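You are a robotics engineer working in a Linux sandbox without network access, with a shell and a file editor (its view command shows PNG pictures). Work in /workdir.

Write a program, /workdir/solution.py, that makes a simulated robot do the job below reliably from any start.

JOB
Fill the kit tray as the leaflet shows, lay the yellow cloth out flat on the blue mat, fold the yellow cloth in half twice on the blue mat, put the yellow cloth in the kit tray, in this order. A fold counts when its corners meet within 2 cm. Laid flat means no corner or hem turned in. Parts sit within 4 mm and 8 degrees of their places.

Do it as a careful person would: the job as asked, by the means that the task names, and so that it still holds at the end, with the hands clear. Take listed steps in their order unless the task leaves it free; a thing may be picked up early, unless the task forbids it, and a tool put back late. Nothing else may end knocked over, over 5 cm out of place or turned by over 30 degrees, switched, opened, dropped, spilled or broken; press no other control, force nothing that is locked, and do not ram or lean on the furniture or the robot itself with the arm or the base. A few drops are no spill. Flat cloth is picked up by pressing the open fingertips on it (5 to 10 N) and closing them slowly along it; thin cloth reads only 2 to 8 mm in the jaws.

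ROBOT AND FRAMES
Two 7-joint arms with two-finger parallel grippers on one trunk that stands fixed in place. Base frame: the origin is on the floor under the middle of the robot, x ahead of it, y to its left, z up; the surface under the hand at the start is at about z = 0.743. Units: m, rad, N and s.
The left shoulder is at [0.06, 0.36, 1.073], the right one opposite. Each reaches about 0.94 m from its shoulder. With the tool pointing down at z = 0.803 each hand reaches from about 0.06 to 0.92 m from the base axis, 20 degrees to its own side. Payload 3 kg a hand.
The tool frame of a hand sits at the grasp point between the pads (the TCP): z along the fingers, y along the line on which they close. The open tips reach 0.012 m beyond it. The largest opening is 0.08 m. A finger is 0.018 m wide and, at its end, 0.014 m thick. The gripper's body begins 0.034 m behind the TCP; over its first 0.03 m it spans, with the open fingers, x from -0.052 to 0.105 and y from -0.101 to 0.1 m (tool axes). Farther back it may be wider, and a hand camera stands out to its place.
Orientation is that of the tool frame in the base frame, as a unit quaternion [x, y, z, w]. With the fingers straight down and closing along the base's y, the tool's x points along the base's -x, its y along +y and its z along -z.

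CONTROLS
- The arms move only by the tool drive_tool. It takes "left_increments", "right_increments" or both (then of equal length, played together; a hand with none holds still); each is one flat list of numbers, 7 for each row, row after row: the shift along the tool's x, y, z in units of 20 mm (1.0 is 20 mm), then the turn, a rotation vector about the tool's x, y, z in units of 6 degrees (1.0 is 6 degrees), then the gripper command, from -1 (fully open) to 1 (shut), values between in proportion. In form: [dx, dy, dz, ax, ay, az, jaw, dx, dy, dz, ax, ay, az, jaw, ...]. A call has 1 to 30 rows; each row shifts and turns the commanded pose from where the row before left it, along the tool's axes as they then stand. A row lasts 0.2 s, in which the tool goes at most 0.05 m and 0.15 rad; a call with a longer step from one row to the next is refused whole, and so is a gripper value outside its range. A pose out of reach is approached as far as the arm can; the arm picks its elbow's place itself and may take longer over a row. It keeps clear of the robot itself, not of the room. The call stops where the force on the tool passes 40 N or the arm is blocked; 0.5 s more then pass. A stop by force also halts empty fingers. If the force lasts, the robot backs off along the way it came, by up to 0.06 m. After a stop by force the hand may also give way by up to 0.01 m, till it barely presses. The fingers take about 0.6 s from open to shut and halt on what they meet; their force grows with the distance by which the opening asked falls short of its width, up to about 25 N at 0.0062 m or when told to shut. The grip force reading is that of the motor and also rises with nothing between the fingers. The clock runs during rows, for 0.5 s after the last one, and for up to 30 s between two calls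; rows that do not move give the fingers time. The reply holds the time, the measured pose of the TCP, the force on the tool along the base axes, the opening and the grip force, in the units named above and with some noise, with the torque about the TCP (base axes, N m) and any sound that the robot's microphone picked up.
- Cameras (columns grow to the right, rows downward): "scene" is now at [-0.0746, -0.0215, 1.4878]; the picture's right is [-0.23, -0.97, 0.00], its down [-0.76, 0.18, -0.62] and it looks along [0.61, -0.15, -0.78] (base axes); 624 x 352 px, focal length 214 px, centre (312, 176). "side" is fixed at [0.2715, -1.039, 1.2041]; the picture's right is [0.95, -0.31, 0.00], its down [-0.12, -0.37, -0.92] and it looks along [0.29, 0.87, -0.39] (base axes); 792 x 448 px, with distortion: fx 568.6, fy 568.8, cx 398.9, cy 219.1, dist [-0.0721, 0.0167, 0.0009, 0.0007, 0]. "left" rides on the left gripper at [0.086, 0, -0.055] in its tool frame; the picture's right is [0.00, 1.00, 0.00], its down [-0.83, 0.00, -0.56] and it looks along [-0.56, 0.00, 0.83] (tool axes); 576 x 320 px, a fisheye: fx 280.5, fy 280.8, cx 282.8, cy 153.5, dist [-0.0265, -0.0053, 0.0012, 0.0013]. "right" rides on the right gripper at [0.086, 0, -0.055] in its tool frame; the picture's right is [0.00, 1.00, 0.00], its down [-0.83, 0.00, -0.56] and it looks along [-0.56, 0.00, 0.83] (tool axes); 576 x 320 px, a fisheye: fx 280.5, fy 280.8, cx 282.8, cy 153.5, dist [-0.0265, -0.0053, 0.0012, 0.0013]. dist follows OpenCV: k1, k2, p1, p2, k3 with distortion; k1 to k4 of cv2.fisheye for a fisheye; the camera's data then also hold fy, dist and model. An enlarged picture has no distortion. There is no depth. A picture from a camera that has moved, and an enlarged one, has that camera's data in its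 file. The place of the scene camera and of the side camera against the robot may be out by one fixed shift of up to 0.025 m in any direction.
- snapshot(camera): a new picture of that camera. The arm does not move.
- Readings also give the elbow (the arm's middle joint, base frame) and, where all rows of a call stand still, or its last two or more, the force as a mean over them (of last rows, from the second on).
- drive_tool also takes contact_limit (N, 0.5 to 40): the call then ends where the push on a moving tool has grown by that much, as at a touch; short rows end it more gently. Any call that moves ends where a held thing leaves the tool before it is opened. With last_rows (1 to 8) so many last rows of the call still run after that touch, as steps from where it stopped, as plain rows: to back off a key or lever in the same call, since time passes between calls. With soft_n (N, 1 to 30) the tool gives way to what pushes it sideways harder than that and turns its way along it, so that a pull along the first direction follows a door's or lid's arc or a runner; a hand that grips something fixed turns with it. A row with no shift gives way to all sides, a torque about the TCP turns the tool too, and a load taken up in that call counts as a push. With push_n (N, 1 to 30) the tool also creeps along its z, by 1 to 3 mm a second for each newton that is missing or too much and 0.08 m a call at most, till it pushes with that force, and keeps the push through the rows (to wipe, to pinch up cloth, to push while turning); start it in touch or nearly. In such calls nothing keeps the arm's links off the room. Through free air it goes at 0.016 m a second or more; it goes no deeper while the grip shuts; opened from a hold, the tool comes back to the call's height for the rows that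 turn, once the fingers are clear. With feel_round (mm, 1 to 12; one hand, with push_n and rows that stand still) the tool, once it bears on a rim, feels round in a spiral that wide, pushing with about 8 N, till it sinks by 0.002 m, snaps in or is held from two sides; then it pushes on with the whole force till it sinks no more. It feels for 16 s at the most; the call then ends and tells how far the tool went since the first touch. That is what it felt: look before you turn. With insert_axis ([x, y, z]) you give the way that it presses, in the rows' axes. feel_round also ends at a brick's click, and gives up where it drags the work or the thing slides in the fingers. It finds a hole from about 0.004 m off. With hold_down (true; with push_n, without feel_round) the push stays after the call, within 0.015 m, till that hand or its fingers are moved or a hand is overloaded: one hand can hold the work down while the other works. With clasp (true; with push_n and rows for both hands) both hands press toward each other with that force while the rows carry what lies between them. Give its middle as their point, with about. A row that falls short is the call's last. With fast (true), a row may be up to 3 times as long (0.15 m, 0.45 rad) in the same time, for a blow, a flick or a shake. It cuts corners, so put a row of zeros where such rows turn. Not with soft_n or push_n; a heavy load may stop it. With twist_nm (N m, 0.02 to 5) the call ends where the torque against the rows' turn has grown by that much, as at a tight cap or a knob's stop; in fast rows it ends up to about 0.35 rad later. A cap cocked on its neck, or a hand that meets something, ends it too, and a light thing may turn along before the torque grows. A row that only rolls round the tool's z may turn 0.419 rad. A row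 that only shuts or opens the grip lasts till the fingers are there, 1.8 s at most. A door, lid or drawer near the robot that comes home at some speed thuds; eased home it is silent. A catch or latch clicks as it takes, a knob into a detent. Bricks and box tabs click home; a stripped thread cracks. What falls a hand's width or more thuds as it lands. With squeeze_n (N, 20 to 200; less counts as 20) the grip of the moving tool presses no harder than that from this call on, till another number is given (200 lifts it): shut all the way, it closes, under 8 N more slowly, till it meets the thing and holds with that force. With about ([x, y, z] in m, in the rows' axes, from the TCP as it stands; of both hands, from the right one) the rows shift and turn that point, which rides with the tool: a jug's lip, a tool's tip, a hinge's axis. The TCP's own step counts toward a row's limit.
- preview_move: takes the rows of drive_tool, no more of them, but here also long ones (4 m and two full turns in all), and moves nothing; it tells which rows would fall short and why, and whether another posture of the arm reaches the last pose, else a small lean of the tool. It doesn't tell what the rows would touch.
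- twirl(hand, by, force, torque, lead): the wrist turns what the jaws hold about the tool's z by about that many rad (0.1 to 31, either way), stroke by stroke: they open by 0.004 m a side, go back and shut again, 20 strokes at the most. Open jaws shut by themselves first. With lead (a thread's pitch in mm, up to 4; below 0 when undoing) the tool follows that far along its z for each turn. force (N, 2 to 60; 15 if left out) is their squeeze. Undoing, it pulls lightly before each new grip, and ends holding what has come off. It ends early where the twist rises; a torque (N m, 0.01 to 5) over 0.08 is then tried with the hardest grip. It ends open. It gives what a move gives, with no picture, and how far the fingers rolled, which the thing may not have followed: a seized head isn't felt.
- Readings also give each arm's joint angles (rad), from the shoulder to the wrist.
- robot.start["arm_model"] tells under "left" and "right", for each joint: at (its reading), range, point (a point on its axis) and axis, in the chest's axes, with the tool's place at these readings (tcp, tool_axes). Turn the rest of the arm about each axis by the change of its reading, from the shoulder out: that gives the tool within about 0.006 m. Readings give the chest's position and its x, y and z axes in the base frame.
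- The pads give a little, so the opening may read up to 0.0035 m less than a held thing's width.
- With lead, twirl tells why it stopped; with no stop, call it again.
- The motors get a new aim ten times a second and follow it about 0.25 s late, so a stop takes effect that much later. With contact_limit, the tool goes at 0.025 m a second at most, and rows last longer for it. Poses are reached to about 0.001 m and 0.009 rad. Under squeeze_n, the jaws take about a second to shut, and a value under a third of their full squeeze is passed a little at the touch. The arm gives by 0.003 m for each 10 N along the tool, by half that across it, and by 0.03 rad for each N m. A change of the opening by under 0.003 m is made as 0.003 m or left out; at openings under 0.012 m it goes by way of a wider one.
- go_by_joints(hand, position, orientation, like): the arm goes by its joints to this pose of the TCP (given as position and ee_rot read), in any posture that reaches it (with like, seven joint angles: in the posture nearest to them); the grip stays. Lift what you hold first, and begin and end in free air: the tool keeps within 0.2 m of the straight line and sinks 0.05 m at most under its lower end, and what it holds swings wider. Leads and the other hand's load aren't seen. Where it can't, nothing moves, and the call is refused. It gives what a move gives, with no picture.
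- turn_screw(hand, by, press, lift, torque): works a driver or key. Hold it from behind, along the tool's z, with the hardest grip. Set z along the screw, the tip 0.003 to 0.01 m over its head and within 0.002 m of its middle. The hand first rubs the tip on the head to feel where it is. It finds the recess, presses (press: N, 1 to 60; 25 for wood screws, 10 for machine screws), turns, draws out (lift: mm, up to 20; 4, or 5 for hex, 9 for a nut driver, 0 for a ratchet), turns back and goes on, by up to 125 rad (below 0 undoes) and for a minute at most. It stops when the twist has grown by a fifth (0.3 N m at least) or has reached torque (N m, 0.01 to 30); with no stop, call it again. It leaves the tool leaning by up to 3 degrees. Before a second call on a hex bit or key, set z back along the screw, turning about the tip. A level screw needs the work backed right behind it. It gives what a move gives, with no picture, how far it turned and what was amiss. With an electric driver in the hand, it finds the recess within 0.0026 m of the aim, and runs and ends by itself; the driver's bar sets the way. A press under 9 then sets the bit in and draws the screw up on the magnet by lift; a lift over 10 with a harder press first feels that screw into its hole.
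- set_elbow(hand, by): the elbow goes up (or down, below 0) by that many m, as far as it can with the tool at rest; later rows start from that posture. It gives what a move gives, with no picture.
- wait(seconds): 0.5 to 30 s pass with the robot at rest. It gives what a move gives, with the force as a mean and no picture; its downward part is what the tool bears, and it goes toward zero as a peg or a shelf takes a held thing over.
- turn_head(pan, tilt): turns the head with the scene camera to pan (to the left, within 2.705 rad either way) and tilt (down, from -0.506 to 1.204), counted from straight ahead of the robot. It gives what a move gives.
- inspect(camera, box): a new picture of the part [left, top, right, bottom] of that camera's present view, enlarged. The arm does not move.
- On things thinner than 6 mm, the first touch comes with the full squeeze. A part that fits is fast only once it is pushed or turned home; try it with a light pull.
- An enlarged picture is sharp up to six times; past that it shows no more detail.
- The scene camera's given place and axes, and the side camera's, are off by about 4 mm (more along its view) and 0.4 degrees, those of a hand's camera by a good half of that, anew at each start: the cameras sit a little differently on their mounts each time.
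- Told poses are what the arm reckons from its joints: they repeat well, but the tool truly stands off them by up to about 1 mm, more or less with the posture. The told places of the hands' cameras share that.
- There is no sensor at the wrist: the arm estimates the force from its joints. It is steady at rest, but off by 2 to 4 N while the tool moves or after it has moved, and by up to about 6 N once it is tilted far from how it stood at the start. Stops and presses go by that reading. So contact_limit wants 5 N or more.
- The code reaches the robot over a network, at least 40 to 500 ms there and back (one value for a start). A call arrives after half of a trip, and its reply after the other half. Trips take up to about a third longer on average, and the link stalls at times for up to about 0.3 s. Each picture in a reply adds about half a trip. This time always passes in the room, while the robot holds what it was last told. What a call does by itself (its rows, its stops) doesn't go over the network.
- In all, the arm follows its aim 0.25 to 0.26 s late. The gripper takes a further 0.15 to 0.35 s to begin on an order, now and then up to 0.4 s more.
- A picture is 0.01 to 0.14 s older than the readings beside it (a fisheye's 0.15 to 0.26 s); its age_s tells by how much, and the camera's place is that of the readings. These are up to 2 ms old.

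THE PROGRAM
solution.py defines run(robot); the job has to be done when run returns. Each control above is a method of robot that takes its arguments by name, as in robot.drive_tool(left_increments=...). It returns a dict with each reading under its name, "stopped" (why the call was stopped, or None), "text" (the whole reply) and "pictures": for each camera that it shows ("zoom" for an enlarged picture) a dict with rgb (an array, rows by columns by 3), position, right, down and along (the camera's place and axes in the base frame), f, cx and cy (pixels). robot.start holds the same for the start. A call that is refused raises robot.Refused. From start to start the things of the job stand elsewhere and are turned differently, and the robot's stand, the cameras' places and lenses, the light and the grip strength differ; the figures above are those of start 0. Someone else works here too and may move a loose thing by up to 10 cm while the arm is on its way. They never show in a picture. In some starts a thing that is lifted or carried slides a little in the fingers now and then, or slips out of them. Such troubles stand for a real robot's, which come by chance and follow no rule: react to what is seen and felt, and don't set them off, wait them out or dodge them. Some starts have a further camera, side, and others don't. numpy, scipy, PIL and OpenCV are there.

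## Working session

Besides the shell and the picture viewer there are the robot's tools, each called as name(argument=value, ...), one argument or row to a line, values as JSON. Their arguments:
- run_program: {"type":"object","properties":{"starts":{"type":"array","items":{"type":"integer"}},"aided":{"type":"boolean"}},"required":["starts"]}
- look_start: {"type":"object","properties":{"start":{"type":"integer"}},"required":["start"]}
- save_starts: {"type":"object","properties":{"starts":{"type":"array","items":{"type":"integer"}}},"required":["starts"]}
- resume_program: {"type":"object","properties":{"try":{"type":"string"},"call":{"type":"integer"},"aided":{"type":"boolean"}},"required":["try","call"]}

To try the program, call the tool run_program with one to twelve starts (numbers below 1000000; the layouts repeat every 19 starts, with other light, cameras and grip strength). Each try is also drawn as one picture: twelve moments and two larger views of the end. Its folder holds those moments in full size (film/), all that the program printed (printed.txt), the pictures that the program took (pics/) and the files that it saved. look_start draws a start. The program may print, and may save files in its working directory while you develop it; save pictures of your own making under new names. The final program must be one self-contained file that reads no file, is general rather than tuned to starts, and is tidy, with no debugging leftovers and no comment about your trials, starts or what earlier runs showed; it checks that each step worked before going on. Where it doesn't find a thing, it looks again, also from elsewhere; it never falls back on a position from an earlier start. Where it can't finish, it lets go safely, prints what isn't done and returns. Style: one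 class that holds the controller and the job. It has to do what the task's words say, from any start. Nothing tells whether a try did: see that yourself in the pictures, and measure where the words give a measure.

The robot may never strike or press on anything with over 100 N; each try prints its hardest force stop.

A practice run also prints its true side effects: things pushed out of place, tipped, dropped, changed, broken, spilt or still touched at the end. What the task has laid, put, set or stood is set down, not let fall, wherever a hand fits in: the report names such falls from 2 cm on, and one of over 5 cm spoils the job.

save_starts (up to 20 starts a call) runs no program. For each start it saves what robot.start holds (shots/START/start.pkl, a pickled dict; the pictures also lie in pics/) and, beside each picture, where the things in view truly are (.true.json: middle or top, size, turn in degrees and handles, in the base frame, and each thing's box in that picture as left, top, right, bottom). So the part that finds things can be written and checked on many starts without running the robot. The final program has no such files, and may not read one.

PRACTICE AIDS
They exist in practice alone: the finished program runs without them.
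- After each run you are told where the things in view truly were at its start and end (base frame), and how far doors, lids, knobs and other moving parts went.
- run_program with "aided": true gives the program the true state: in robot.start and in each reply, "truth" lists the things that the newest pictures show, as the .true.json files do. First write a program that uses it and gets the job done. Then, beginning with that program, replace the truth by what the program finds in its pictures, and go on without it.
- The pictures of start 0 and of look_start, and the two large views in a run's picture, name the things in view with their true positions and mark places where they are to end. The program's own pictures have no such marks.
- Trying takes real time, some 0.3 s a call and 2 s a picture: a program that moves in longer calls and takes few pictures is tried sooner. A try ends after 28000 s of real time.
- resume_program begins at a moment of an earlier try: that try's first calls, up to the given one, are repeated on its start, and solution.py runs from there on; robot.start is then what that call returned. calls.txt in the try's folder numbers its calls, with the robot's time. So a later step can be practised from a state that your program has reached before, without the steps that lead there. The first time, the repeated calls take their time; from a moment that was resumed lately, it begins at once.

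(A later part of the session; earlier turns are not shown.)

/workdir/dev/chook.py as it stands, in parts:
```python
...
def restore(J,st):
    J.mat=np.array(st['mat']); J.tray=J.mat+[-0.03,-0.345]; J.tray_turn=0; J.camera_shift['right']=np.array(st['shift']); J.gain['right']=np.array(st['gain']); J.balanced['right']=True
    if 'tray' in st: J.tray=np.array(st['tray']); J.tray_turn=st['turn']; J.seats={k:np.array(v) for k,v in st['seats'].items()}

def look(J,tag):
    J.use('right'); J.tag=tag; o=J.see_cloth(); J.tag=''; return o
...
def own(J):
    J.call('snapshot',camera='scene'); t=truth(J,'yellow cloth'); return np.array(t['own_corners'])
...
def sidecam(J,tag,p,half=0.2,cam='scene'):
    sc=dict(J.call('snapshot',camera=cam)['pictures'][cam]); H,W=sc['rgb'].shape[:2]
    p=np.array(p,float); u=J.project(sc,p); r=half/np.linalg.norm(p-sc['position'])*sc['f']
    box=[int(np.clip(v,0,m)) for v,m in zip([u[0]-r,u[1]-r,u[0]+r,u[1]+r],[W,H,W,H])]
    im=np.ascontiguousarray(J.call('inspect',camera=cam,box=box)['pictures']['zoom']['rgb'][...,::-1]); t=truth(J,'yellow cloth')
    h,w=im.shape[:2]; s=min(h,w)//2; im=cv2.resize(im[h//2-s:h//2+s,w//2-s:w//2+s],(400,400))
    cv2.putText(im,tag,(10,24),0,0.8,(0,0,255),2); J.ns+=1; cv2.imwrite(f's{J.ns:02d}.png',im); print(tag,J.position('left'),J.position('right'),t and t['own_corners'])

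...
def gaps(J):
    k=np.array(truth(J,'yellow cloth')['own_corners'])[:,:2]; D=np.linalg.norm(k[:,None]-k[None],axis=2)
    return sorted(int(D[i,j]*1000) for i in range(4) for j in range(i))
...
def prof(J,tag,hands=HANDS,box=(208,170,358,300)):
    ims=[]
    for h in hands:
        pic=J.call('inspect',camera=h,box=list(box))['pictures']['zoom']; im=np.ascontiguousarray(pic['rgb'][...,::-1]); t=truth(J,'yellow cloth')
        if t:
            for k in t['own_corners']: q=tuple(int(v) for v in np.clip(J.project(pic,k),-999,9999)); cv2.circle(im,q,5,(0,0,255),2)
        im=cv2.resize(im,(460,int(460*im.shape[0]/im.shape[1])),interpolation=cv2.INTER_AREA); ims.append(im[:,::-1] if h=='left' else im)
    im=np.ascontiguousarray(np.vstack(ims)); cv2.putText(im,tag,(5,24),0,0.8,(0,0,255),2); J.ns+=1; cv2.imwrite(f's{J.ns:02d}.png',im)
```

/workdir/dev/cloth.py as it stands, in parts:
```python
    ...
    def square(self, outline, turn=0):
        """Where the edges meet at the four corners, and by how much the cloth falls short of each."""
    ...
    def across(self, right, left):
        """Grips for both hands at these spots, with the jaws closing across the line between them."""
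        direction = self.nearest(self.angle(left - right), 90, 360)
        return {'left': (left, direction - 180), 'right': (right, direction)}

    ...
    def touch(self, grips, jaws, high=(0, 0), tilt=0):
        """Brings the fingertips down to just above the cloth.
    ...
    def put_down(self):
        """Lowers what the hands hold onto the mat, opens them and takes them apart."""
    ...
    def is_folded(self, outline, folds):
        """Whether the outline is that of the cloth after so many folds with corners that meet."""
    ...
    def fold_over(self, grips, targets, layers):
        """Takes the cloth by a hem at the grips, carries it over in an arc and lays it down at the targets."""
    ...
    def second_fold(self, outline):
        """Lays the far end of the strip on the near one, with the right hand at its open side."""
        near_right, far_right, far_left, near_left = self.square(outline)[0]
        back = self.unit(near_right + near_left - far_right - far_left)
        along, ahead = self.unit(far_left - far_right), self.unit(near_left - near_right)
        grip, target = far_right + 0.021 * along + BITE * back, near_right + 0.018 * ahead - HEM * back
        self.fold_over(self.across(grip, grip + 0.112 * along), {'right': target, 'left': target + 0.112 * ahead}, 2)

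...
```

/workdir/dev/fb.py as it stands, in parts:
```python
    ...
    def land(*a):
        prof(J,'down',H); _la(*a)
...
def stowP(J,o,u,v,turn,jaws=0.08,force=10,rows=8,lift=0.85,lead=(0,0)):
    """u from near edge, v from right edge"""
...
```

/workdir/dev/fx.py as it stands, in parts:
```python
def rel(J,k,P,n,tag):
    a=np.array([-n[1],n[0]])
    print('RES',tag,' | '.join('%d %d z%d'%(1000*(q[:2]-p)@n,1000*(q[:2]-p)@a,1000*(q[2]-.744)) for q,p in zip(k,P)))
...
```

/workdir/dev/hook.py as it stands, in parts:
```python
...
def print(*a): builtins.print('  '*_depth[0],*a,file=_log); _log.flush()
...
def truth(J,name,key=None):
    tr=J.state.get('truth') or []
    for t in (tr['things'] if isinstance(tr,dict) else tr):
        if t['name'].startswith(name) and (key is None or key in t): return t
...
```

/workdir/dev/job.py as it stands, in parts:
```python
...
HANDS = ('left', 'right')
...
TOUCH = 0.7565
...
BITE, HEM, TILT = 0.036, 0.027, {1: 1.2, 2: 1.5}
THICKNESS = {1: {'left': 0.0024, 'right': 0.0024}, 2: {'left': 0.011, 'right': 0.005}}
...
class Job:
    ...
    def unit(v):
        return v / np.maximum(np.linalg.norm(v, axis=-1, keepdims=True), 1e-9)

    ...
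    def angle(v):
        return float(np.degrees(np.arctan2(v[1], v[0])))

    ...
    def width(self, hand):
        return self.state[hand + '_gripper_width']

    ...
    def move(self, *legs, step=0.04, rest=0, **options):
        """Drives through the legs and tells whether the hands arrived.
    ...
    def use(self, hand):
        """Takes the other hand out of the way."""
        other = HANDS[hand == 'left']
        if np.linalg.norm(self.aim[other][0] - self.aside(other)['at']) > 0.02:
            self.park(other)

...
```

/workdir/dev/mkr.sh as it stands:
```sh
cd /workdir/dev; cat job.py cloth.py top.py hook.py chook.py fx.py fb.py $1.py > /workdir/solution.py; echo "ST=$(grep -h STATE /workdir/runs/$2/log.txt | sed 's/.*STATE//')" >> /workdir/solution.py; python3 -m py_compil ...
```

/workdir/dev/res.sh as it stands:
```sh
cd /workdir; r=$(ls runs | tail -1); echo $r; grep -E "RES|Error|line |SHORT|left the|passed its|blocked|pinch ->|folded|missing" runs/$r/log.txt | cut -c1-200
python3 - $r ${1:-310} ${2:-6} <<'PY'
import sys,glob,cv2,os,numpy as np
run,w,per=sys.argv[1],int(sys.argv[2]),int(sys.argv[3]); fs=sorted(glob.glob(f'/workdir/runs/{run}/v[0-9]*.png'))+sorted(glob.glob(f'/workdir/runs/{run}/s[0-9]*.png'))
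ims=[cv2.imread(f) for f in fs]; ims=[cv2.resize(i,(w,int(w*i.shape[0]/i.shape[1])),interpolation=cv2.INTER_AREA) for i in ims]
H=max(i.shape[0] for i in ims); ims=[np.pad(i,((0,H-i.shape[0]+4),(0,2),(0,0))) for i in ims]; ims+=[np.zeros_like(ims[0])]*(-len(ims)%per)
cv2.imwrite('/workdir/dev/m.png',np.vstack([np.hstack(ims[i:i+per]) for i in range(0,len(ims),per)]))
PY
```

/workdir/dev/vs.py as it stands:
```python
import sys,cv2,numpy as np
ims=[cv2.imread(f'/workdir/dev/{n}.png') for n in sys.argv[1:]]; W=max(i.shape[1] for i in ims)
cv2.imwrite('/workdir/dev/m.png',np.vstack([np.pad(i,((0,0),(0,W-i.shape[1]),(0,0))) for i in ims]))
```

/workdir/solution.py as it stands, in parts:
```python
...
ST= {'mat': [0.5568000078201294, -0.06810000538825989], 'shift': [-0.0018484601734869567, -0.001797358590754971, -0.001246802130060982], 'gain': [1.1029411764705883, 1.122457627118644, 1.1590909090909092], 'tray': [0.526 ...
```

resume_program(
  try="055_start32",
  call=239,
  aided=true,
)

```text
start 32: the program ran to its end; ended at 551 s after 22 calls; force stops 0; side effects: none; picture: runs/063_start32/film.png
truly, at the start (base frame, m): green service fuse middle [0.515, 0.286, 0.765], turned -145.0 degrees; red service fuse middle [0.492, 0.34, 0.765], turned 35.0 degrees; blue service fuse middle [0.385, 0.276, 0.765], turned 121.0 degrees; yellow service fuse middle [0.453, 0.168, 0.765], turned 53.0 degrees; purple tape roll middle [0.441, 0.429, 0.749], turned -129.0 degrees; yellow cloth middle [0.649, 0.293, 0.757], its own corners [[0.666, 0.39, 0.741], [0.646, 0.3, 0.741], [0.603, 0.157, 0.741], [0.578, 0.321, 0.742]], 26% lying open; blue mat top [0.56, -0.07, 0.743], turned -90.0 degrees; kit tray top [0.49, -0.415, 0.744], turned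 -90.0 degrees; service kit leaflet middle [0.933, -0.275, 0.873], turned -84.0 degrees; kit tray middle [0.53, -0.415, 0.76], turned -90.0 degrees
truly, at the end (base frame, m): green service fuse middle [0.639, -0.327, 0.769], turned -118.0 degrees; red service fuse middle [0.639, -0.361, 0.769], turned 64.0 degrees; blue service fuse middle [0.64, -0.396, 0.769], turned 129.0 degrees; yellow service fuse middle [0.639, -0.429, 0.769], turned 70.0 degrees; purple tape roll middle [0.639, -0.486, 0.771], turned -102.0 degrees; yellow cloth middle [0.501, -0.346, 0.761], its own corners [[0.463, -0.3, 0.751], [0.456, -0.283, 0.759], [0.418, -0.411, 0.746], [0.45, -0.451, 0.754]], 19% lying open; blue mat top [0.56, -0.07, 0.743], turned -90.0 degrees; kit tray top [0.49, -0.415, 0.744], turned -90.0 degrees; kit tray middle [0.53, -0.415, 0.76], turned -90.0 degrees
```

```bash
cd /workdir/dev; sh res.sh 380 5; cp m.png m1.png; cat > d3.py <<'E'
def dev(J):
    restore(J,ST); o=look(J,'0'); stowP(J,o,0.035,0.075,0,force=14,lift=0.89,lead=np.array([0.05,0])*-1)
E
sh mkr.sh d3 048_start32
```

```text
063_start32
 RES w 0.0034
 RES bitten 378 -142 z0 | 378 -138 z14 | 375 -139 z20 | 383 -113 z13
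 RES w 0.0026
 RES hang 382 -143 z0 | 382 -138 z15 | 369 -76 z23 | 401 -114 z75
 RES down 457 -286 z18 | 450 -280 z36 | 425 -445 z9 | 468 -463 z22
 RES free 463 -300 z7 | 456 -283 z15 | 418 -411 z2 | 450 -451 z10
 RES [18, 51, 119, 133, 151, 168] 22
```

resume_program(
  try="055_start32",
  call=239,
  aided=true,
)

```text
start 32: the program ran to its end; ended at 555 s after 22 calls; force stops 0; side effects: none; picture: runs/064_start32/film.png
truly, at the start (base frame, m): green service fuse middle [0.515, 0.286, 0.765], turned -145.0 degrees; red service fuse middle [0.492, 0.34, 0.765], turned 35.0 degrees; blue service fuse middle [0.385, 0.276, 0.765], turned 121.0 degrees; yellow service fuse middle [0.453, 0.168, 0.765], turned 53.0 degrees; purple tape roll middle [0.441, 0.429, 0.749], turned -129.0 degrees; yellow cloth middle [0.649, 0.293, 0.757], its own corners [[0.666, 0.39, 0.741], [0.646, 0.3, 0.741], [0.603, 0.157, 0.741], [0.578, 0.321, 0.742]], 26% lying open; blue mat top [0.56, -0.07, 0.743], turned -90.0 degrees; kit tray top [0.49, -0.415, 0.744], turned -90.0 degrees; service kit leaflet middle [0.933, -0.275, 0.873], turned -84.0 degrees; kit tray middle [0.53, -0.415, 0.76], turned -90.0 degrees
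truly, at the end (base frame, m): green service fuse middle [0.639, -0.328, 0.769], turned -118.0 degrees; red service fuse middle [0.639, -0.361, 0.769], turned 64.0 degrees; blue service fuse middle [0.64, -0.396, 0.769], turned 129.0 degrees; yellow service fuse middle [0.639, -0.429, 0.769], turned 70.0 degrees; purple tape roll middle [0.639, -0.486, 0.771], turned -102.0 degrees; yellow cloth middle [0.478, -0.429, 0.752], its own corners [[0.436, -0.499, 0.745], [0.423, -0.499, 0.753], [0.411, -0.493, 0.759], [0.421, -0.479, 0.752]], 24% lying open; blue mat top [0.56, -0.07, 0.743], turned -90.0 degrees; kit tray top [0.49, -0.415, 0.744], turned -90.0 degrees; kit tray middle [0.53, -0.415, 0.76], turned -90.0 degrees
```

```bash
cd /workdir/dev; sh res.sh 380 5; python3 vs.py m1 m
```

```text
064_start32
 RES w 0.0041
 RES bitten 371 -113 z0 | 369 -115 z11 | 362 -100 z15 | 373 -94 z4
 RES w 0.0041
 RES hang 368 -88 z90 | 367 -99 z96 | 355 -98 z114 | 375 -97 z127
 RES down 429 -459 z1 | 416 -456 z12 | 403 -438 z18 | 419 -434 z7
 RES free 436 -499 z1 | 423 -499 z9 | 411 -493 z15 | 421 -479 z8
 RES [13, 13, 17, 20, 25, 25] 22
```

View /workdir/dev/m.png

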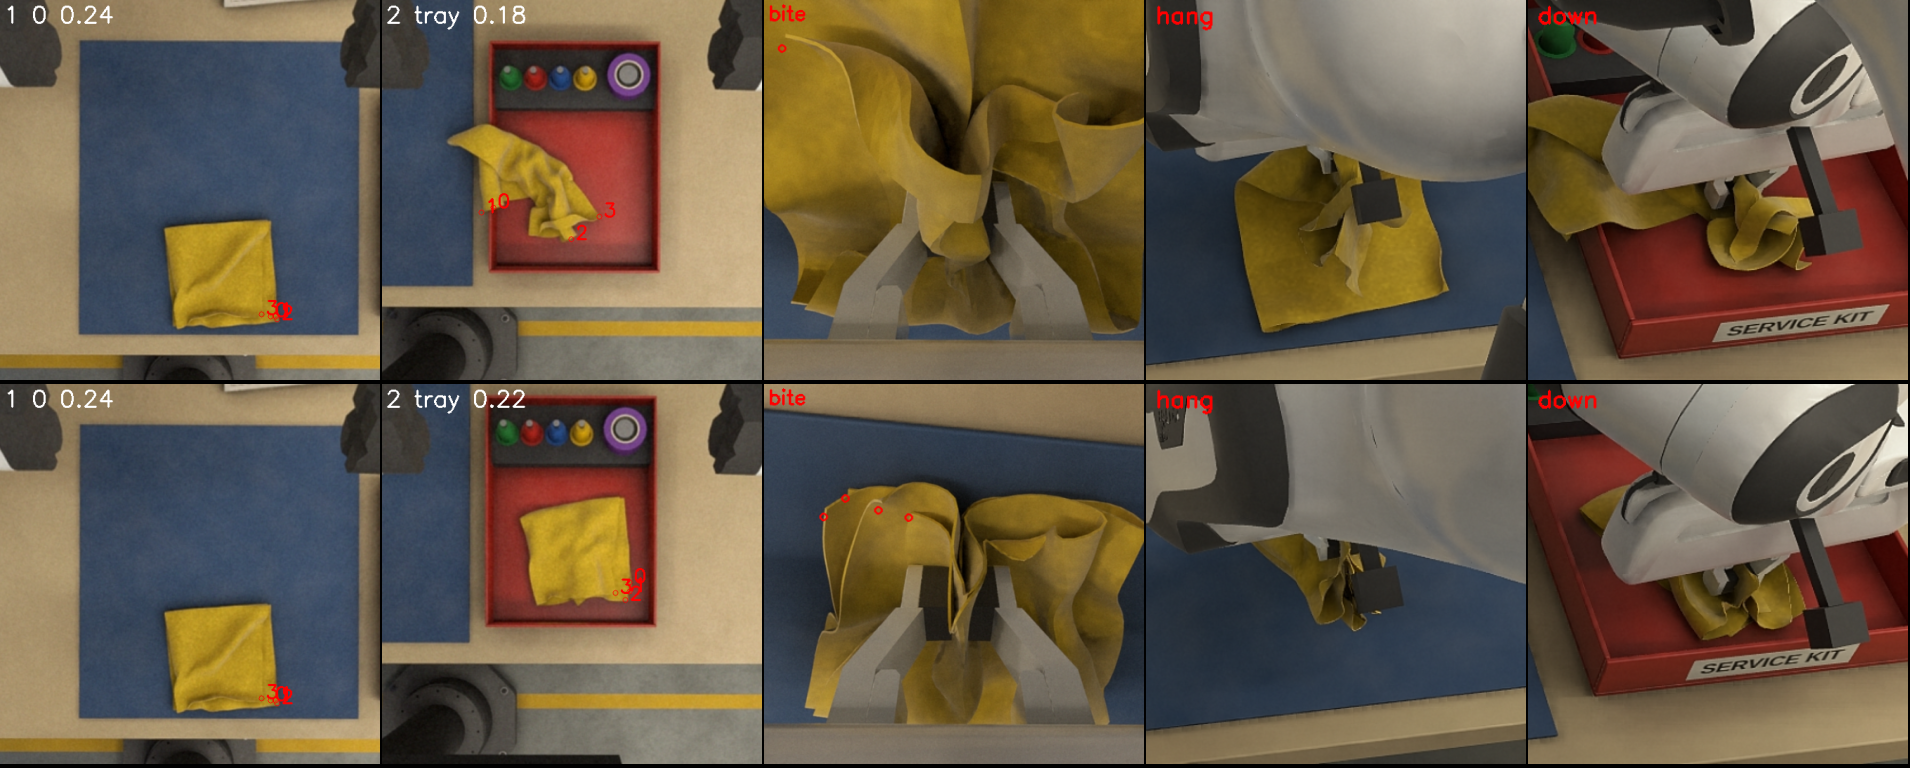

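```bash
cd /workdir/dev; cat >> fb.py <<'E'
def sbite(J,order,force=9,tilt=1.5,B=0.036,extra=0.016):
    def bite(grips,inward,layers):
        jaws=B+extra; spots={h:s+(B-BITE)*inward for h,(s,y) in grips.items()}
        J.touch({h:(spots[h]-inward*jaws/2,y) for h,(s,y) in grips.items()},jaws,inward,tilt)
        R=lambda t:rel(J,own(J)[J.F[0]],J.F[2]+J.F[3],J.F[1],'   '+t)
        J.move({**{h:{} for h in grips},'rows':6},push_n=force); R('pressed')
        for H in order:
            J.move({**{h:dict(at=[*spots[h],J.aim[h][0][2]],jaws=0.0) for h in H},'rows':6},rest=14,push_n=force); R('bit'+H[0]+str([J.width(h) for h in H]))
        prof(J,'bit',HANDS); return True
    J.bite=bite
E
cat > d3.py <<'E'
def dev(J):
    restore(J,ST); o=look(J,'0'); sbite(J,[('right',),('left',)]); J.second_fold(o); J.put_down(); o=look(J,'f2'); print('RES',J.is_folded(o,2),gaps(J),J.ncall)
E
sh mkr.sh d3 048_start32
```

```text
(no output)
```

resume_program(
  try="053_start32",
  call=222,
  aided=true,
)

```text
start 32: the program ran to its end; ended at 512 s after 21 calls; force stops 0; side effects: none; picture: runs/065_start32/film.png
truly, at the start (base frame, m): green service fuse middle [0.515, 0.286, 0.765], turned -145.0 degrees; red service fuse middle [0.492, 0.34, 0.765], turned 35.0 degrees; blue service fuse middle [0.385, 0.276, 0.765], turned 121.0 degrees; yellow service fuse middle [0.453, 0.168, 0.765], turned 53.0 degrees; purple tape roll middle [0.441, 0.429, 0.749], turned -129.0 degrees; yellow cloth middle [0.649, 0.293, 0.757], its own corners [[0.666, 0.39, 0.741], [0.646, 0.3, 0.741], [0.603, 0.157, 0.741], [0.578, 0.321, 0.742]], 26% lying open; blue mat top [0.56, -0.07, 0.743], turned -90.0 degrees; kit tray top [0.49, -0.415, 0.744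], turned -90.0 degrees; service kit leaflet middle [0.933, -0.275, 0.873], turned -84.0 degrees; kit tray middle [0.53, -0.415, 0.76], turned -90.0 degrees
truly, at the end (base frame, m): green service fuse middle [0.639, -0.328, 0.769], turned -118.0 degrees; red service fuse middle [0.639, -0.361, 0.769], turned 64.0 degrees; blue service fuse middle [0.64, -0.396, 0.769], turned 129.0 degrees; yellow service fuse middle [0.639, -0.429, 0.769], turned 70.0 degrees; purple tape roll middle [0.639, -0.486, 0.771], turned -102.0 degrees; yellow cloth middle [0.448, -0.065, 0.748], its own corners [[0.392, -0.136, 0.744], [0.394, -0.144, 0.747], [0.385, -0.151, 0.753], [0.433, -0.115, 0.763]], 26% lying open; blue mat top [0.56, -0.07, 0.743], turned -90.0 degrees; kit tray top [0.49, -0.415, 0.744], turned -90.0 degrees
```

```bash
cd /workdir/dev; sh res.sh 380 5; cp m.png m1.png; cat > d3.py <<'E'
def dev(J):
    restore(J,ST); o=look(J,'0'); sbite(J,[HANDS],force=13,tilt=0,B=0.05,extra=-0.012); globals()['HEM']=0.04; J.second_fold(o); J.put_down(); o=look(J,'f2'); print('RES',J.is_folded(o,2),gaps(J),J.ncall)
E
sh mkr.sh d3 048_start32
```

```text
065_start32
 RES F2 before -35 14 z0 | -33 23 z0 | 25 11 z0 | 25 13 z12
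 RES    pressed -39 8 z0 | -35 19 z3 | 24 10 z0 | 24 12 z12
 RES    bitright[0.0094] -5 6 z0 | -9 18 z22 | 21 11 z0 | 20 13 z12
 RES    bitleft[0.0022] -4 6 z0 | -10 17 z21 | 18 6 z0 | 18 7 z12
 RES    down -39 -17 z12 | -4 20 z27 | 19 7 z0 | 18 13 z8
 RES    free -23 -9 z19 | 27 23 z9 | 19 8 z0 | 17 16 z3
 folded 2 0.1502 0.1526 0.949 [-2.  4.  2. 14.] [142. 150. 154. 150.]
 RES True [8, 11, 16, 46, 48, 59] 21
```

resume_program(
  try="053_start32",
  call=222,
  aided=true,
)

```text
start 32: the program ran to its end; ended at 507 s after 19 calls; force stops 0; side effects: none; picture: runs/066_start32/film.png
truly, at the start (base frame, m): green service fuse middle [0.515, 0.286, 0.765], turned -145.0 degrees; red service fuse middle [0.492, 0.34, 0.765], turned 35.0 degrees; blue service fuse middle [0.385, 0.276, 0.765], turned 121.0 degrees; yellow service fuse middle [0.453, 0.168, 0.765], turned 53.0 degrees; purple tape roll middle [0.441, 0.429, 0.749], turned -129.0 degrees; yellow cloth middle [0.649, 0.293, 0.757], its own corners [[0.666, 0.39, 0.741], [0.646, 0.3, 0.741], [0.603, 0.157, 0.741], [0.578, 0.321, 0.742]], 26% lying open; blue mat top [0.56, -0.07, 0.743], turned -90.0 degrees; kit tray top [0.49, -0.415, 0.744], turned -90.0 degrees; service kit leaflet middle [0.933, -0.275, 0.873], turned -84.0 degrees; kit tray middle [0.53, -0.415, 0.76], turned -90.0 degrees
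truly, at the end (base frame, m): green service fuse middle [0.639, -0.328, 0.769], turned -118.0 degrees; red service fuse middle [0.639, -0.361, 0.769], turned 64.0 degrees; blue service fuse middle [0.64, -0.396, 0.769], turned 129.0 degrees; yellow service fuse middle [0.639, -0.429, 0.769], turned 70.0 degrees; purple tape roll middle [0.639, -0.486, 0.771], turned -102.0 degrees; yellow cloth middle [0.442, -0.062, 0.747], its own corners [[0.378, -0.134, 0.744], [0.376, -0.141, 0.748], [0.401, -0.146, 0.757], [0.519, -0.018, 0.744]], 25% lying open; blue mat top [0.56, -0.07, 0.743], turned -90.0 degrees; kit tray top [0.49, -0.415, 0.744], turned -90.0 degrees
```

```bash
cd /workdir/dev; sh res.sh 380 5; python3 vs.py m1 m
```

```text
066_start32
 RES F2 before -35 14 z0 | -33 23 z0 | 38 10 z0 | 38 12 z12
 RES    pressed -38 10 z-1 | -35 20 z0 | 38 10 z0 | 38 12 z12
 RES    bitleft[0.0019, 0.0062] -27 8 z1 | 2 18 z0 | 36 5 z0 | 36 7 z12
 RES    down -122 -97 z0 | -11 19 z1 | 40 7 z0 | 38 11 z10
 RES    free -103 -100 z0 | 23 18 z13 | 45 5 z0 | 48 12 z4
 folded 2 0.1461 0.1638 0.856 [ 6.  3. 20.  9.] [135. 152. 150. 162.]
 RES False [7, 25, 25, 174, 182, 188] 19
```

View /workdir/dev/m.png

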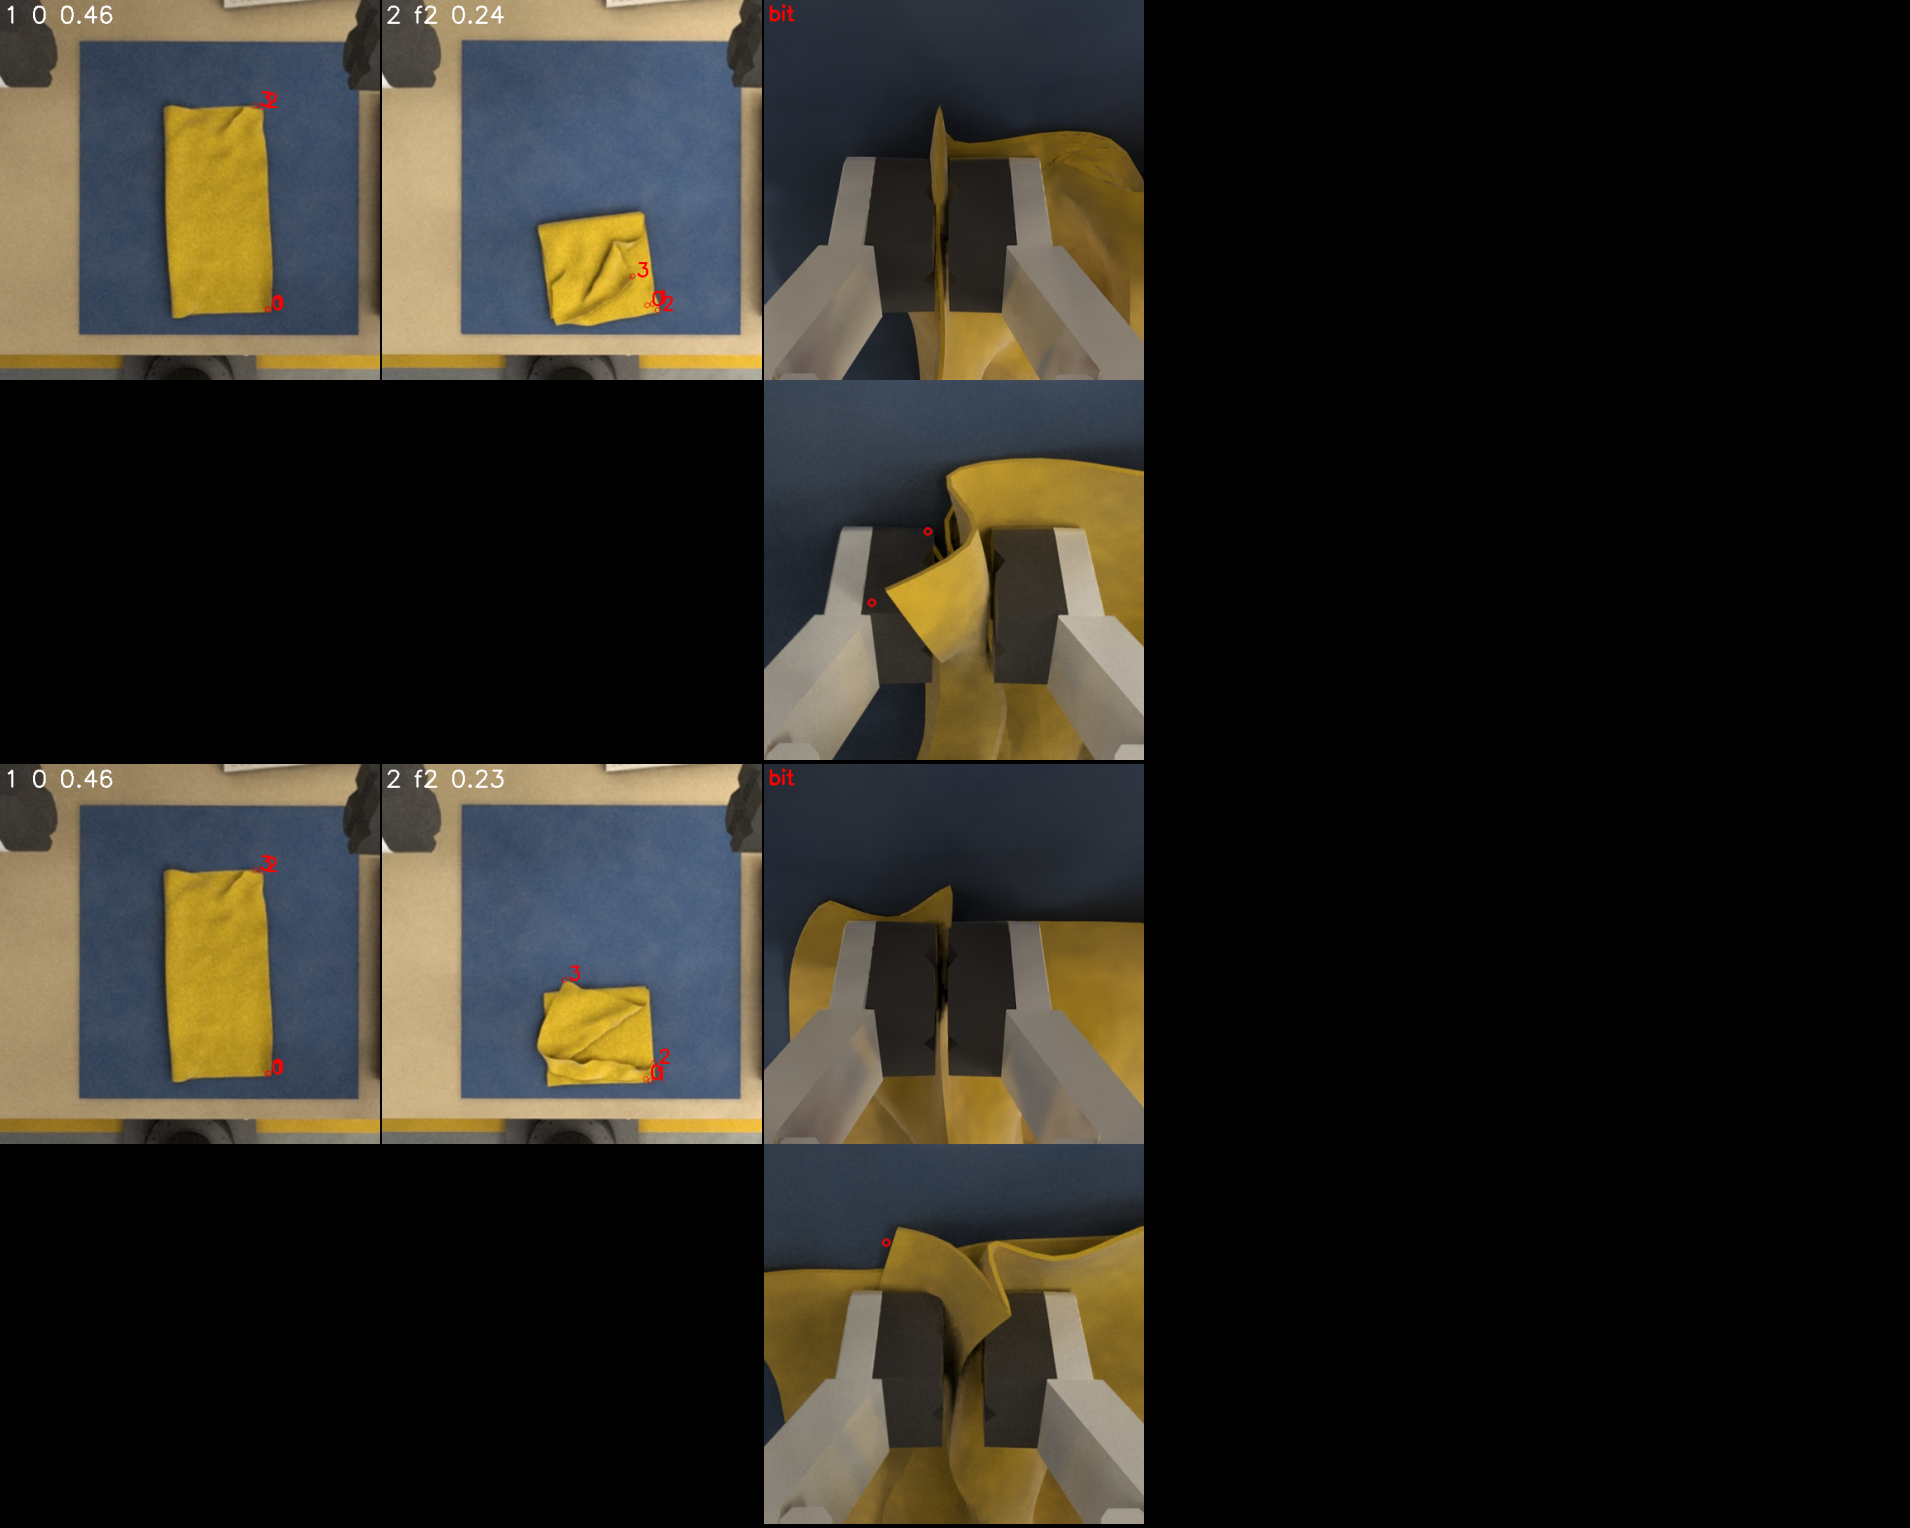

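```bash
cd /workdir/dev; cat >> fb.py <<'E'
def f2v(J,o,inset,lat=0.0,apart=0.112):
    nr,fr,fl,nl=J.square(o)[0]; al=J.unit(fl-fr); al2=J.unit(nl-nr); back=J.unit(nr+nl-fr-fl)
    r=fr+inset*al+BITE*back; t=nr+(inset-lat)*al2-HEM*back
    if apart: J.fold_over(J.across(r,r+apart*al),{'right':t,'left':t+apart*al2},2)
    else:
        THICKNESS[2]={'right':0.005}; J.fold_over({'right':(r,J.angle(al))},{'right':t},2)
E
cat > d3.py <<'E'
def dev(J):
    restore(J,ST); o=look(J,'0'); globals().update(BITE=0.046,HEM=0.039); sbite(J,[HANDS],force=12,tilt=1.0,B=0.046,extra=0.01); f2v(J,o,0.03); J.put_down(); o=look(J,'f2'); print('RES',J.is_folded(o,2),gaps(J),J.ncall)
E
sh mkr.sh d3 048_start32
```

```text
(no output)
```

resume_program(
  try="053_start32",
  call=222,
  aided=true,
)

```text
start 32: the program ran to its end; ended at 506 s after 19 calls; force stops 0; side effects: none; picture: runs/067_start32/film.png
truly, at the start (base frame, m): green service fuse middle [0.515, 0.286, 0.765], turned -145.0 degrees; red service fuse middle [0.492, 0.34, 0.765], turned 35.0 degrees; blue service fuse middle [0.385, 0.276, 0.765], turned 121.0 degrees; yellow service fuse middle [0.453, 0.168, 0.765], turned 53.0 degrees; purple tape roll middle [0.441, 0.429, 0.749], turned -129.0 degrees; yellow cloth middle [0.649, 0.293, 0.757], its own corners [[0.666, 0.39, 0.741], [0.646, 0.3, 0.741], [0.603, 0.157, 0.741], [0.578, 0.321, 0.742]], 26% lying open; blue mat top [0.56, -0.07, 0.743], turned -90.0 degrees; kit tray top [0.49, -0.415, 0.744], turned -90.0 degrees; service kit leaflet middle [0.933, -0.275, 0.873], turned -84.0 degrees; kit tray middle [0.53, -0.415, 0.76], turned -90.0 degrees
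truly, at the end (base frame, m): green service fuse middle [0.639, -0.328, 0.769], turned -118.0 degrees; red service fuse middle [0.639, -0.361, 0.769], turned 64.0 degrees; blue service fuse middle [0.64, -0.396, 0.769], turned 129.0 degrees; yellow service fuse middle [0.639, -0.429, 0.769], turned 70.0 degrees; purple tape roll middle [0.639, -0.486, 0.771], turned -102.0 degrees; yellow cloth middle [0.432, -0.072, 0.748], its own corners [[0.373, -0.14, 0.744], [0.373, -0.149, 0.747], [0.37, -0.145, 0.76], [0.39, -0.129, 0.763]], 25% lying open; blue mat top [0.56, -0.07, 0.743], turned -90.0 degrees; kit tray top [0.49, -0.415, 0.744], turned -90.0 degrees
```

```bash
cd /workdir/dev; sed -i 's/ims.append(im\[:,::-1\] if h==.left. else im)/ims.append(im[:,::-1] if h=="left" else im)/; s/im=np.ascontiguousarray(np.vstack(ims)); cv2.putText(im,tag,(5,24)/im=np.ascontiguousarray(np.vstack([i[40:40+460\/\/len(ims)] if len(ims)>1 else i for i in ims])); cv2.putText(im,tag,(5,24)/' chook.py; sh res.sh 300 5; cp m.png m1.png; cat > d3.py <<'E'
def dev(J):
    restore(J,ST); o=look(J,'0'); globals().update(BITE=0.046,HEM=0.039); sbite(J,[('right',)],force=12,tilt=1.0,B=0.046,extra=0.01); f2v(J,o,0.048,apart=0); J.put_down(); o=look(J,'f2'); print('RES',J.is_folded(o,2),gaps(J),J.ncall)
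E
sh mkr.sh d3 048_start32
```

```text
067_start32
 RES F2 before -45 23 z0 | -43 32 z0 | 37 23 z0 | 37 25 z12
 RES    pressed -50 16 z0 | -46 27 z0 | 36 22 z0 | 36 24 z12
 RES    bitleft[0.0029, 0.0086] -6 9 z2 | 0 21 z16 | 32 20 z0 | 32 22 z12
 RES    down 2 8 z13 | 2 21 z18 | 40 24 z0 | 40 27 z12
 RES    free 32 13 z19 | 53 28 z16 | 50 23 z0 | 51 32 z3
 folded 2 0.146 0.1494 0.951 [8. 3. 2. 5.] [140. 147. 141. 148.]
 RES True [5, 5, 8, 20, 25, 26] 19
```

resume_program(
  try="053_start32",
  call=222,
  aided=true,
)

```text
start 32: the program ran to its end; ended at 501 s after 17 calls; force stops 0; side effects: none; picture: runs/068_start32/film.png
truly, at the start (base frame, m): green service fuse middle [0.515, 0.286, 0.765], turned -145.0 degrees; red service fuse middle [0.492, 0.34, 0.765], turned 35.0 degrees; blue service fuse middle [0.385, 0.276, 0.765], turned 121.0 degrees; yellow service fuse middle [0.453, 0.168, 0.765], turned 53.0 degrees; purple tape roll middle [0.441, 0.429, 0.749], turned -129.0 degrees; yellow cloth middle [0.649, 0.293, 0.757], its own corners [[0.666, 0.39, 0.741], [0.646, 0.3, 0.741], [0.603, 0.157, 0.741], [0.578, 0.321, 0.742]], 26% lying open; blue mat top [0.56, -0.07, 0.743], turned -90.0 degrees; kit tray top [0.49, -0.415, 0.744], turned -90.0 degrees; service kit leaflet middle [0.933, -0.275, 0.873], turned -84.0 degrees; kit tray middle [0.53, -0.415, 0.76], turned -90.0 degrees
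truly, at the end (base frame, m): green service fuse middle [0.639, -0.328, 0.769], turned -118.0 degrees; red service fuse middle [0.639, -0.361, 0.769], turned 64.0 degrees; blue service fuse middle [0.64, -0.396, 0.769], turned 129.0 degrees; yellow service fuse middle [0.639, -0.429, 0.769], turned 70.0 degrees; purple tape roll middle [0.639, -0.486, 0.771], turned -102.0 degrees; yellow cloth middle [0.45, -0.074, 0.749], its own corners [[0.386, -0.14, 0.744], [0.387, -0.143, 0.756], [0.372, -0.139, 0.761], [0.385, -0.132, 0.756]], 26% lying open; blue mat top [0.56, -0.07, 0.743], turned -90.0 degrees; kit tray top [0.49, -0.415, 0.744], turned -90.0 degrees
```

```bash
cd /workdir/dev; sh res.sh 300 5; python3 vs.py m1 m
```

```text
068_start32
 RES F2 before -45 41 z0 | -43 50 z0 | 38 41 z0 | 38 43 z12
 RES    pressed -48 40 z0 | -46 49 z0 | 38 41 z0 | 38 43 z12
 RES    bitright[0.0034] -23 25 z2 | -22 24 z26 | 33 41 z0 | 33 43 z12
 RES    down -17 25 z18 | 0 34 z37 | 38 42 z0 | 37 46 z12
 RES    free 38 34 z12 | 51 40 z17 | 38 42 z0 | 37 45 z12
 folded 2 0.1497 0.159 0.909 [ 9.  5.  4. -6.] [167. 147. 128. 144.]
 RES True [3, 8, 11, 14, 14, 15] 17
```

View /workdir/dev/m.png

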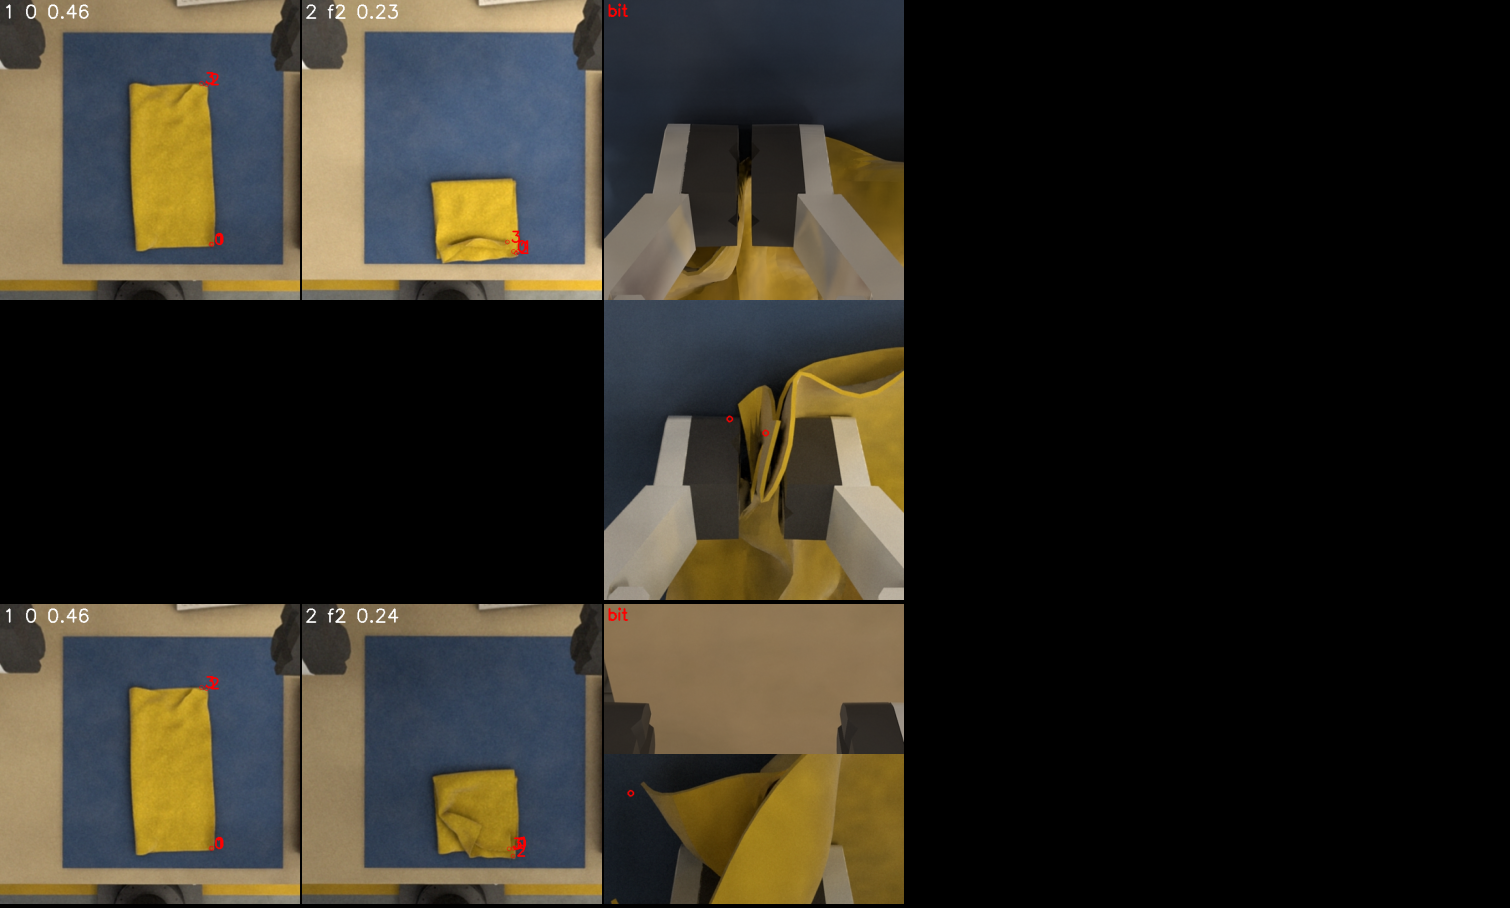

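```bash
cd /workdir/dev; cat >> fb.py <<'E'
def f2lr(J,o,inset=0.05,B=0.046,H=0.036,tall=0.47,yaws=(0,0,0,0,0,0,0),force=12,way=-1,cams=(2,4)):
    nr,fr,fl,nl=J.square(o)[0]
    if way>0: nr,fr,fl,nl=nl,fl,fr,nr
    al=J.unit(fl-nl); fw=J.unit(nr+fr-nl-fl); g=nl+inset*al+B*fw; t=nr+inset*J.unit(fr-nr)-H*fw; y=J.angle(al)
    k=np.array(truth(J,'yellow cloth')['own_corners']); oo=np.argsort(k[:,:2]@fw); oo=[*sorted(oo[:2],key=lambda i:k[i,2]),*sorted(oo[2:],key=lambda i:k[i,2])]
    rel(J,k[oo],[g,g,t,t],fw,'before'); jaws=B+0.01; J.use('right')
    J.touch({'right':(g-fw*jaws/2,y)},jaws,fw,1.0)
    J.move({'right':{},'rows':6},{'right':dict(at=[*g,J.aim['right'][0][2]],jaws=0.0),'rows':6},rest=10,push_n=force); rel(J,own(J)[oo],[g,g,t,t],fw,'bit %.4f'%J.width('right'))
    L=np.linalg.norm(t-g)
    for i,(a,dy) in enumerate(zip((30,60,90,120,145,165,180),yaws)):
        s=(1-np.cos(np.radians(a)))/2; J.move({'right':dict(at=[*g+s*(t-g),TOUCH+0.008+tall*L*np.sin(np.radians(a))],roll=0,yaw=y+dy)},step=0.02)
        if i in cams: sidecam(J,f'a{a}',[*(g+t)/2+[0.02,0],0.78],0.17)
    rel(J,own(J)[oo],[t]*4,fw,'down'); sidecam(J,'down',[*(g+t)/2+[0.02,0],0.78],0.17)
    J.land(fw,{'right':0.005}); rel(J,own(J)[oo],[t]*4,fw,'free'); o=look(J,'f2'); print('RES',J.is_folded(o,2),gaps(J),J.ncall); return o
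E
cat > d3.py <<'E'
def dev(J):
    restore(J,ST); o=look(J,'0'); f2lr(J,o)
E
sh mkr.sh d3 048_start32
```

```text
(no output)
```

resume_program(
  try="052_start32",
  call=211,
  aided=true,
)

```text
start 32: the program ran to its end; ended at 478 s after 25 calls; force stops 0; side effects: none; picture: runs/069_start32/film.png
truly, at the start (base frame, m): green service fuse middle [0.515, 0.286, 0.765], turned -145.0 degrees; red service fuse middle [0.492, 0.34, 0.765], turned 35.0 degrees; blue service fuse middle [0.385, 0.276, 0.765], turned 121.0 degrees; yellow service fuse middle [0.453, 0.168, 0.765], turned 53.0 degrees; purple tape roll middle [0.441, 0.429, 0.749], turned -129.0 degrees; yellow cloth middle [0.649, 0.293, 0.757], its own corners [[0.666, 0.39, 0.741], [0.646, 0.3, 0.741], [0.603, 0.157, 0.741], [0.578, 0.321, 0.742]], 26% lying open; blue mat top [0.56, -0.07, 0.743], turned -90.0 degrees; kit tray top [0.49, -0.415, 0.744], turned -90.0 degrees; service kit leaflet middle [0.933, -0.275, 0.873], turned -84.0 degrees; kit tray middle [0.53, -0.415, 0.76], turned -90.0 degrees
truly, at the end (base frame, m): green service fuse middle [0.639, -0.328, 0.769], turned -118.0 degrees; red service fuse middle [0.639, -0.361, 0.769], turned 64.0 degrees; blue service fuse middle [0.64, -0.396, 0.769], turned 129.0 degrees; yellow service fuse middle [0.639, -0.429, 0.769], turned 70.0 degrees; purple tape roll middle [0.639, -0.486, 0.771], turned -102.0 degrees; yellow cloth middle [0.458, -0.129, 0.751], its own corners [[0.35, -0.035, 0.744], [0.437, -0.238, 0.744], [0.397, -0.22, 0.744], [0.411, -0.225, 0.744]], 34% lying open; blue mat top [0.56, -0.07, 0.743], turned -90.0 degrees; kit tray top [0.49, -0.415, 0.744],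 turned -90.0 degrees
```

```bash
cd /workdir/dev; sh res.sh 340 5; cp m.png m1.png; cat > d3.py <<'E'
def dev(J):
    restore(J,ST); o=look(J,'0'); f2lr(J,o,inset=0.058,yaws=(-10,-25,-40,-40,-35,-20,0))
E
sh mkr.sh d3 048_start32
```

```text
069_start32
 RES before -44 -44 z0 | -45 -46 z12 | 34 -51 z0 | 36 -42 z0
 RES bit 0.0101 -26 -30 z11 | 0 -18 z27 | 31 -52 z0 | 35 -42 z0
 RES down -161 -88 z0 | 6 -25 z28 | 32 -53 z0 | 35 -42 z0
 RES free -155 -90 z0 | 52 -17 z0 | 31 -56 z0 | 37 -42 z0
 folded 2 0.1685 0.2497 0.67 [30. -7.  1. 30.] [144. 131. 203. 275.]
 RES False [14, 29, 43, 190, 199, 220] 25
```

resume_program(
  try="052_start32",
  call=211,
  aided=true,
)

```text
start 32: the program ran to its end; ended at 479 s after 25 calls; force stops 0; side effects: none; picture: runs/070_start32/film.png
truly, at the start (base frame, m): green service fuse middle [0.515, 0.286, 0.765], turned -145.0 degrees; red service fuse middle [0.492, 0.34, 0.765], turned 35.0 degrees; blue service fuse middle [0.385, 0.276, 0.765], turned 121.0 degrees; yellow service fuse middle [0.453, 0.168, 0.765], turned 53.0 degrees; purple tape roll middle [0.441, 0.429, 0.749], turned -129.0 degrees; yellow cloth middle [0.649, 0.293, 0.757], its own corners [[0.666, 0.39, 0.741], [0.646, 0.3, 0.741], [0.603, 0.157, 0.741], [0.578, 0.321, 0.742]], 26% lying open; blue mat top [0.56, -0.07, 0.743], turned -90.0 degrees; kit tray top [0.49, -0.415, 0.744], turned -90.0 degrees; service kit leaflet middle [0.933, -0.275, 0.873], turned -84.0 degrees; kit tray middle [0.53, -0.415, 0.76], turned -90.0 degrees
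truly, at the end (base frame, m): green service fuse middle [0.639, -0.328, 0.769], turned -118.0 degrees; red service fuse middle [0.639, -0.361, 0.769], turned 64.0 degrees; blue service fuse middle [0.64, -0.396, 0.769], turned 129.0 degrees; yellow service fuse middle [0.639, -0.429, 0.769], turned 70.0 degrees; purple tape roll middle [0.639, -0.486, 0.771], turned -102.0 degrees; yellow cloth middle [0.466, -0.161, 0.748], its own corners [[0.42, -0.245, 0.756], [0.417, -0.256, 0.744], [0.4, -0.223, 0.744], [0.411, -0.227, 0.744]], 25% lying open; blue mat top [0.56, -0.07, 0.743], turned -90.0 degrees; kit tray top [0.49, -0.415, 0.744], turned -90.0 degrees
```

```bash
cd /workdir/dev; sh res.sh 340 5; python3 vs.py m1 m
```

```text
070_start32
 RES before -44 -52 z0 | -45 -54 z12 | 34 -58 z0 | 37 -49 z0
 RES bit 0.0082 -27 -31 z18 | -6 -26 z33 | 30 -60 z0 | 35 -50 z0
 RES down -22 -40 z4 | -16 -28 z40 | 36 -59 z0 | 40 -50 z0
 RES free 58 -42 z12 | 69 -45 z0 | 35 -60 z0 | 40 -50 z0
 folded 2 0.1508 0.164 0.839 [10. -2.  4.  5.] [143. 130. 152. 161.]
 RES False [11, 11, 20, 29, 29, 37] 25
```

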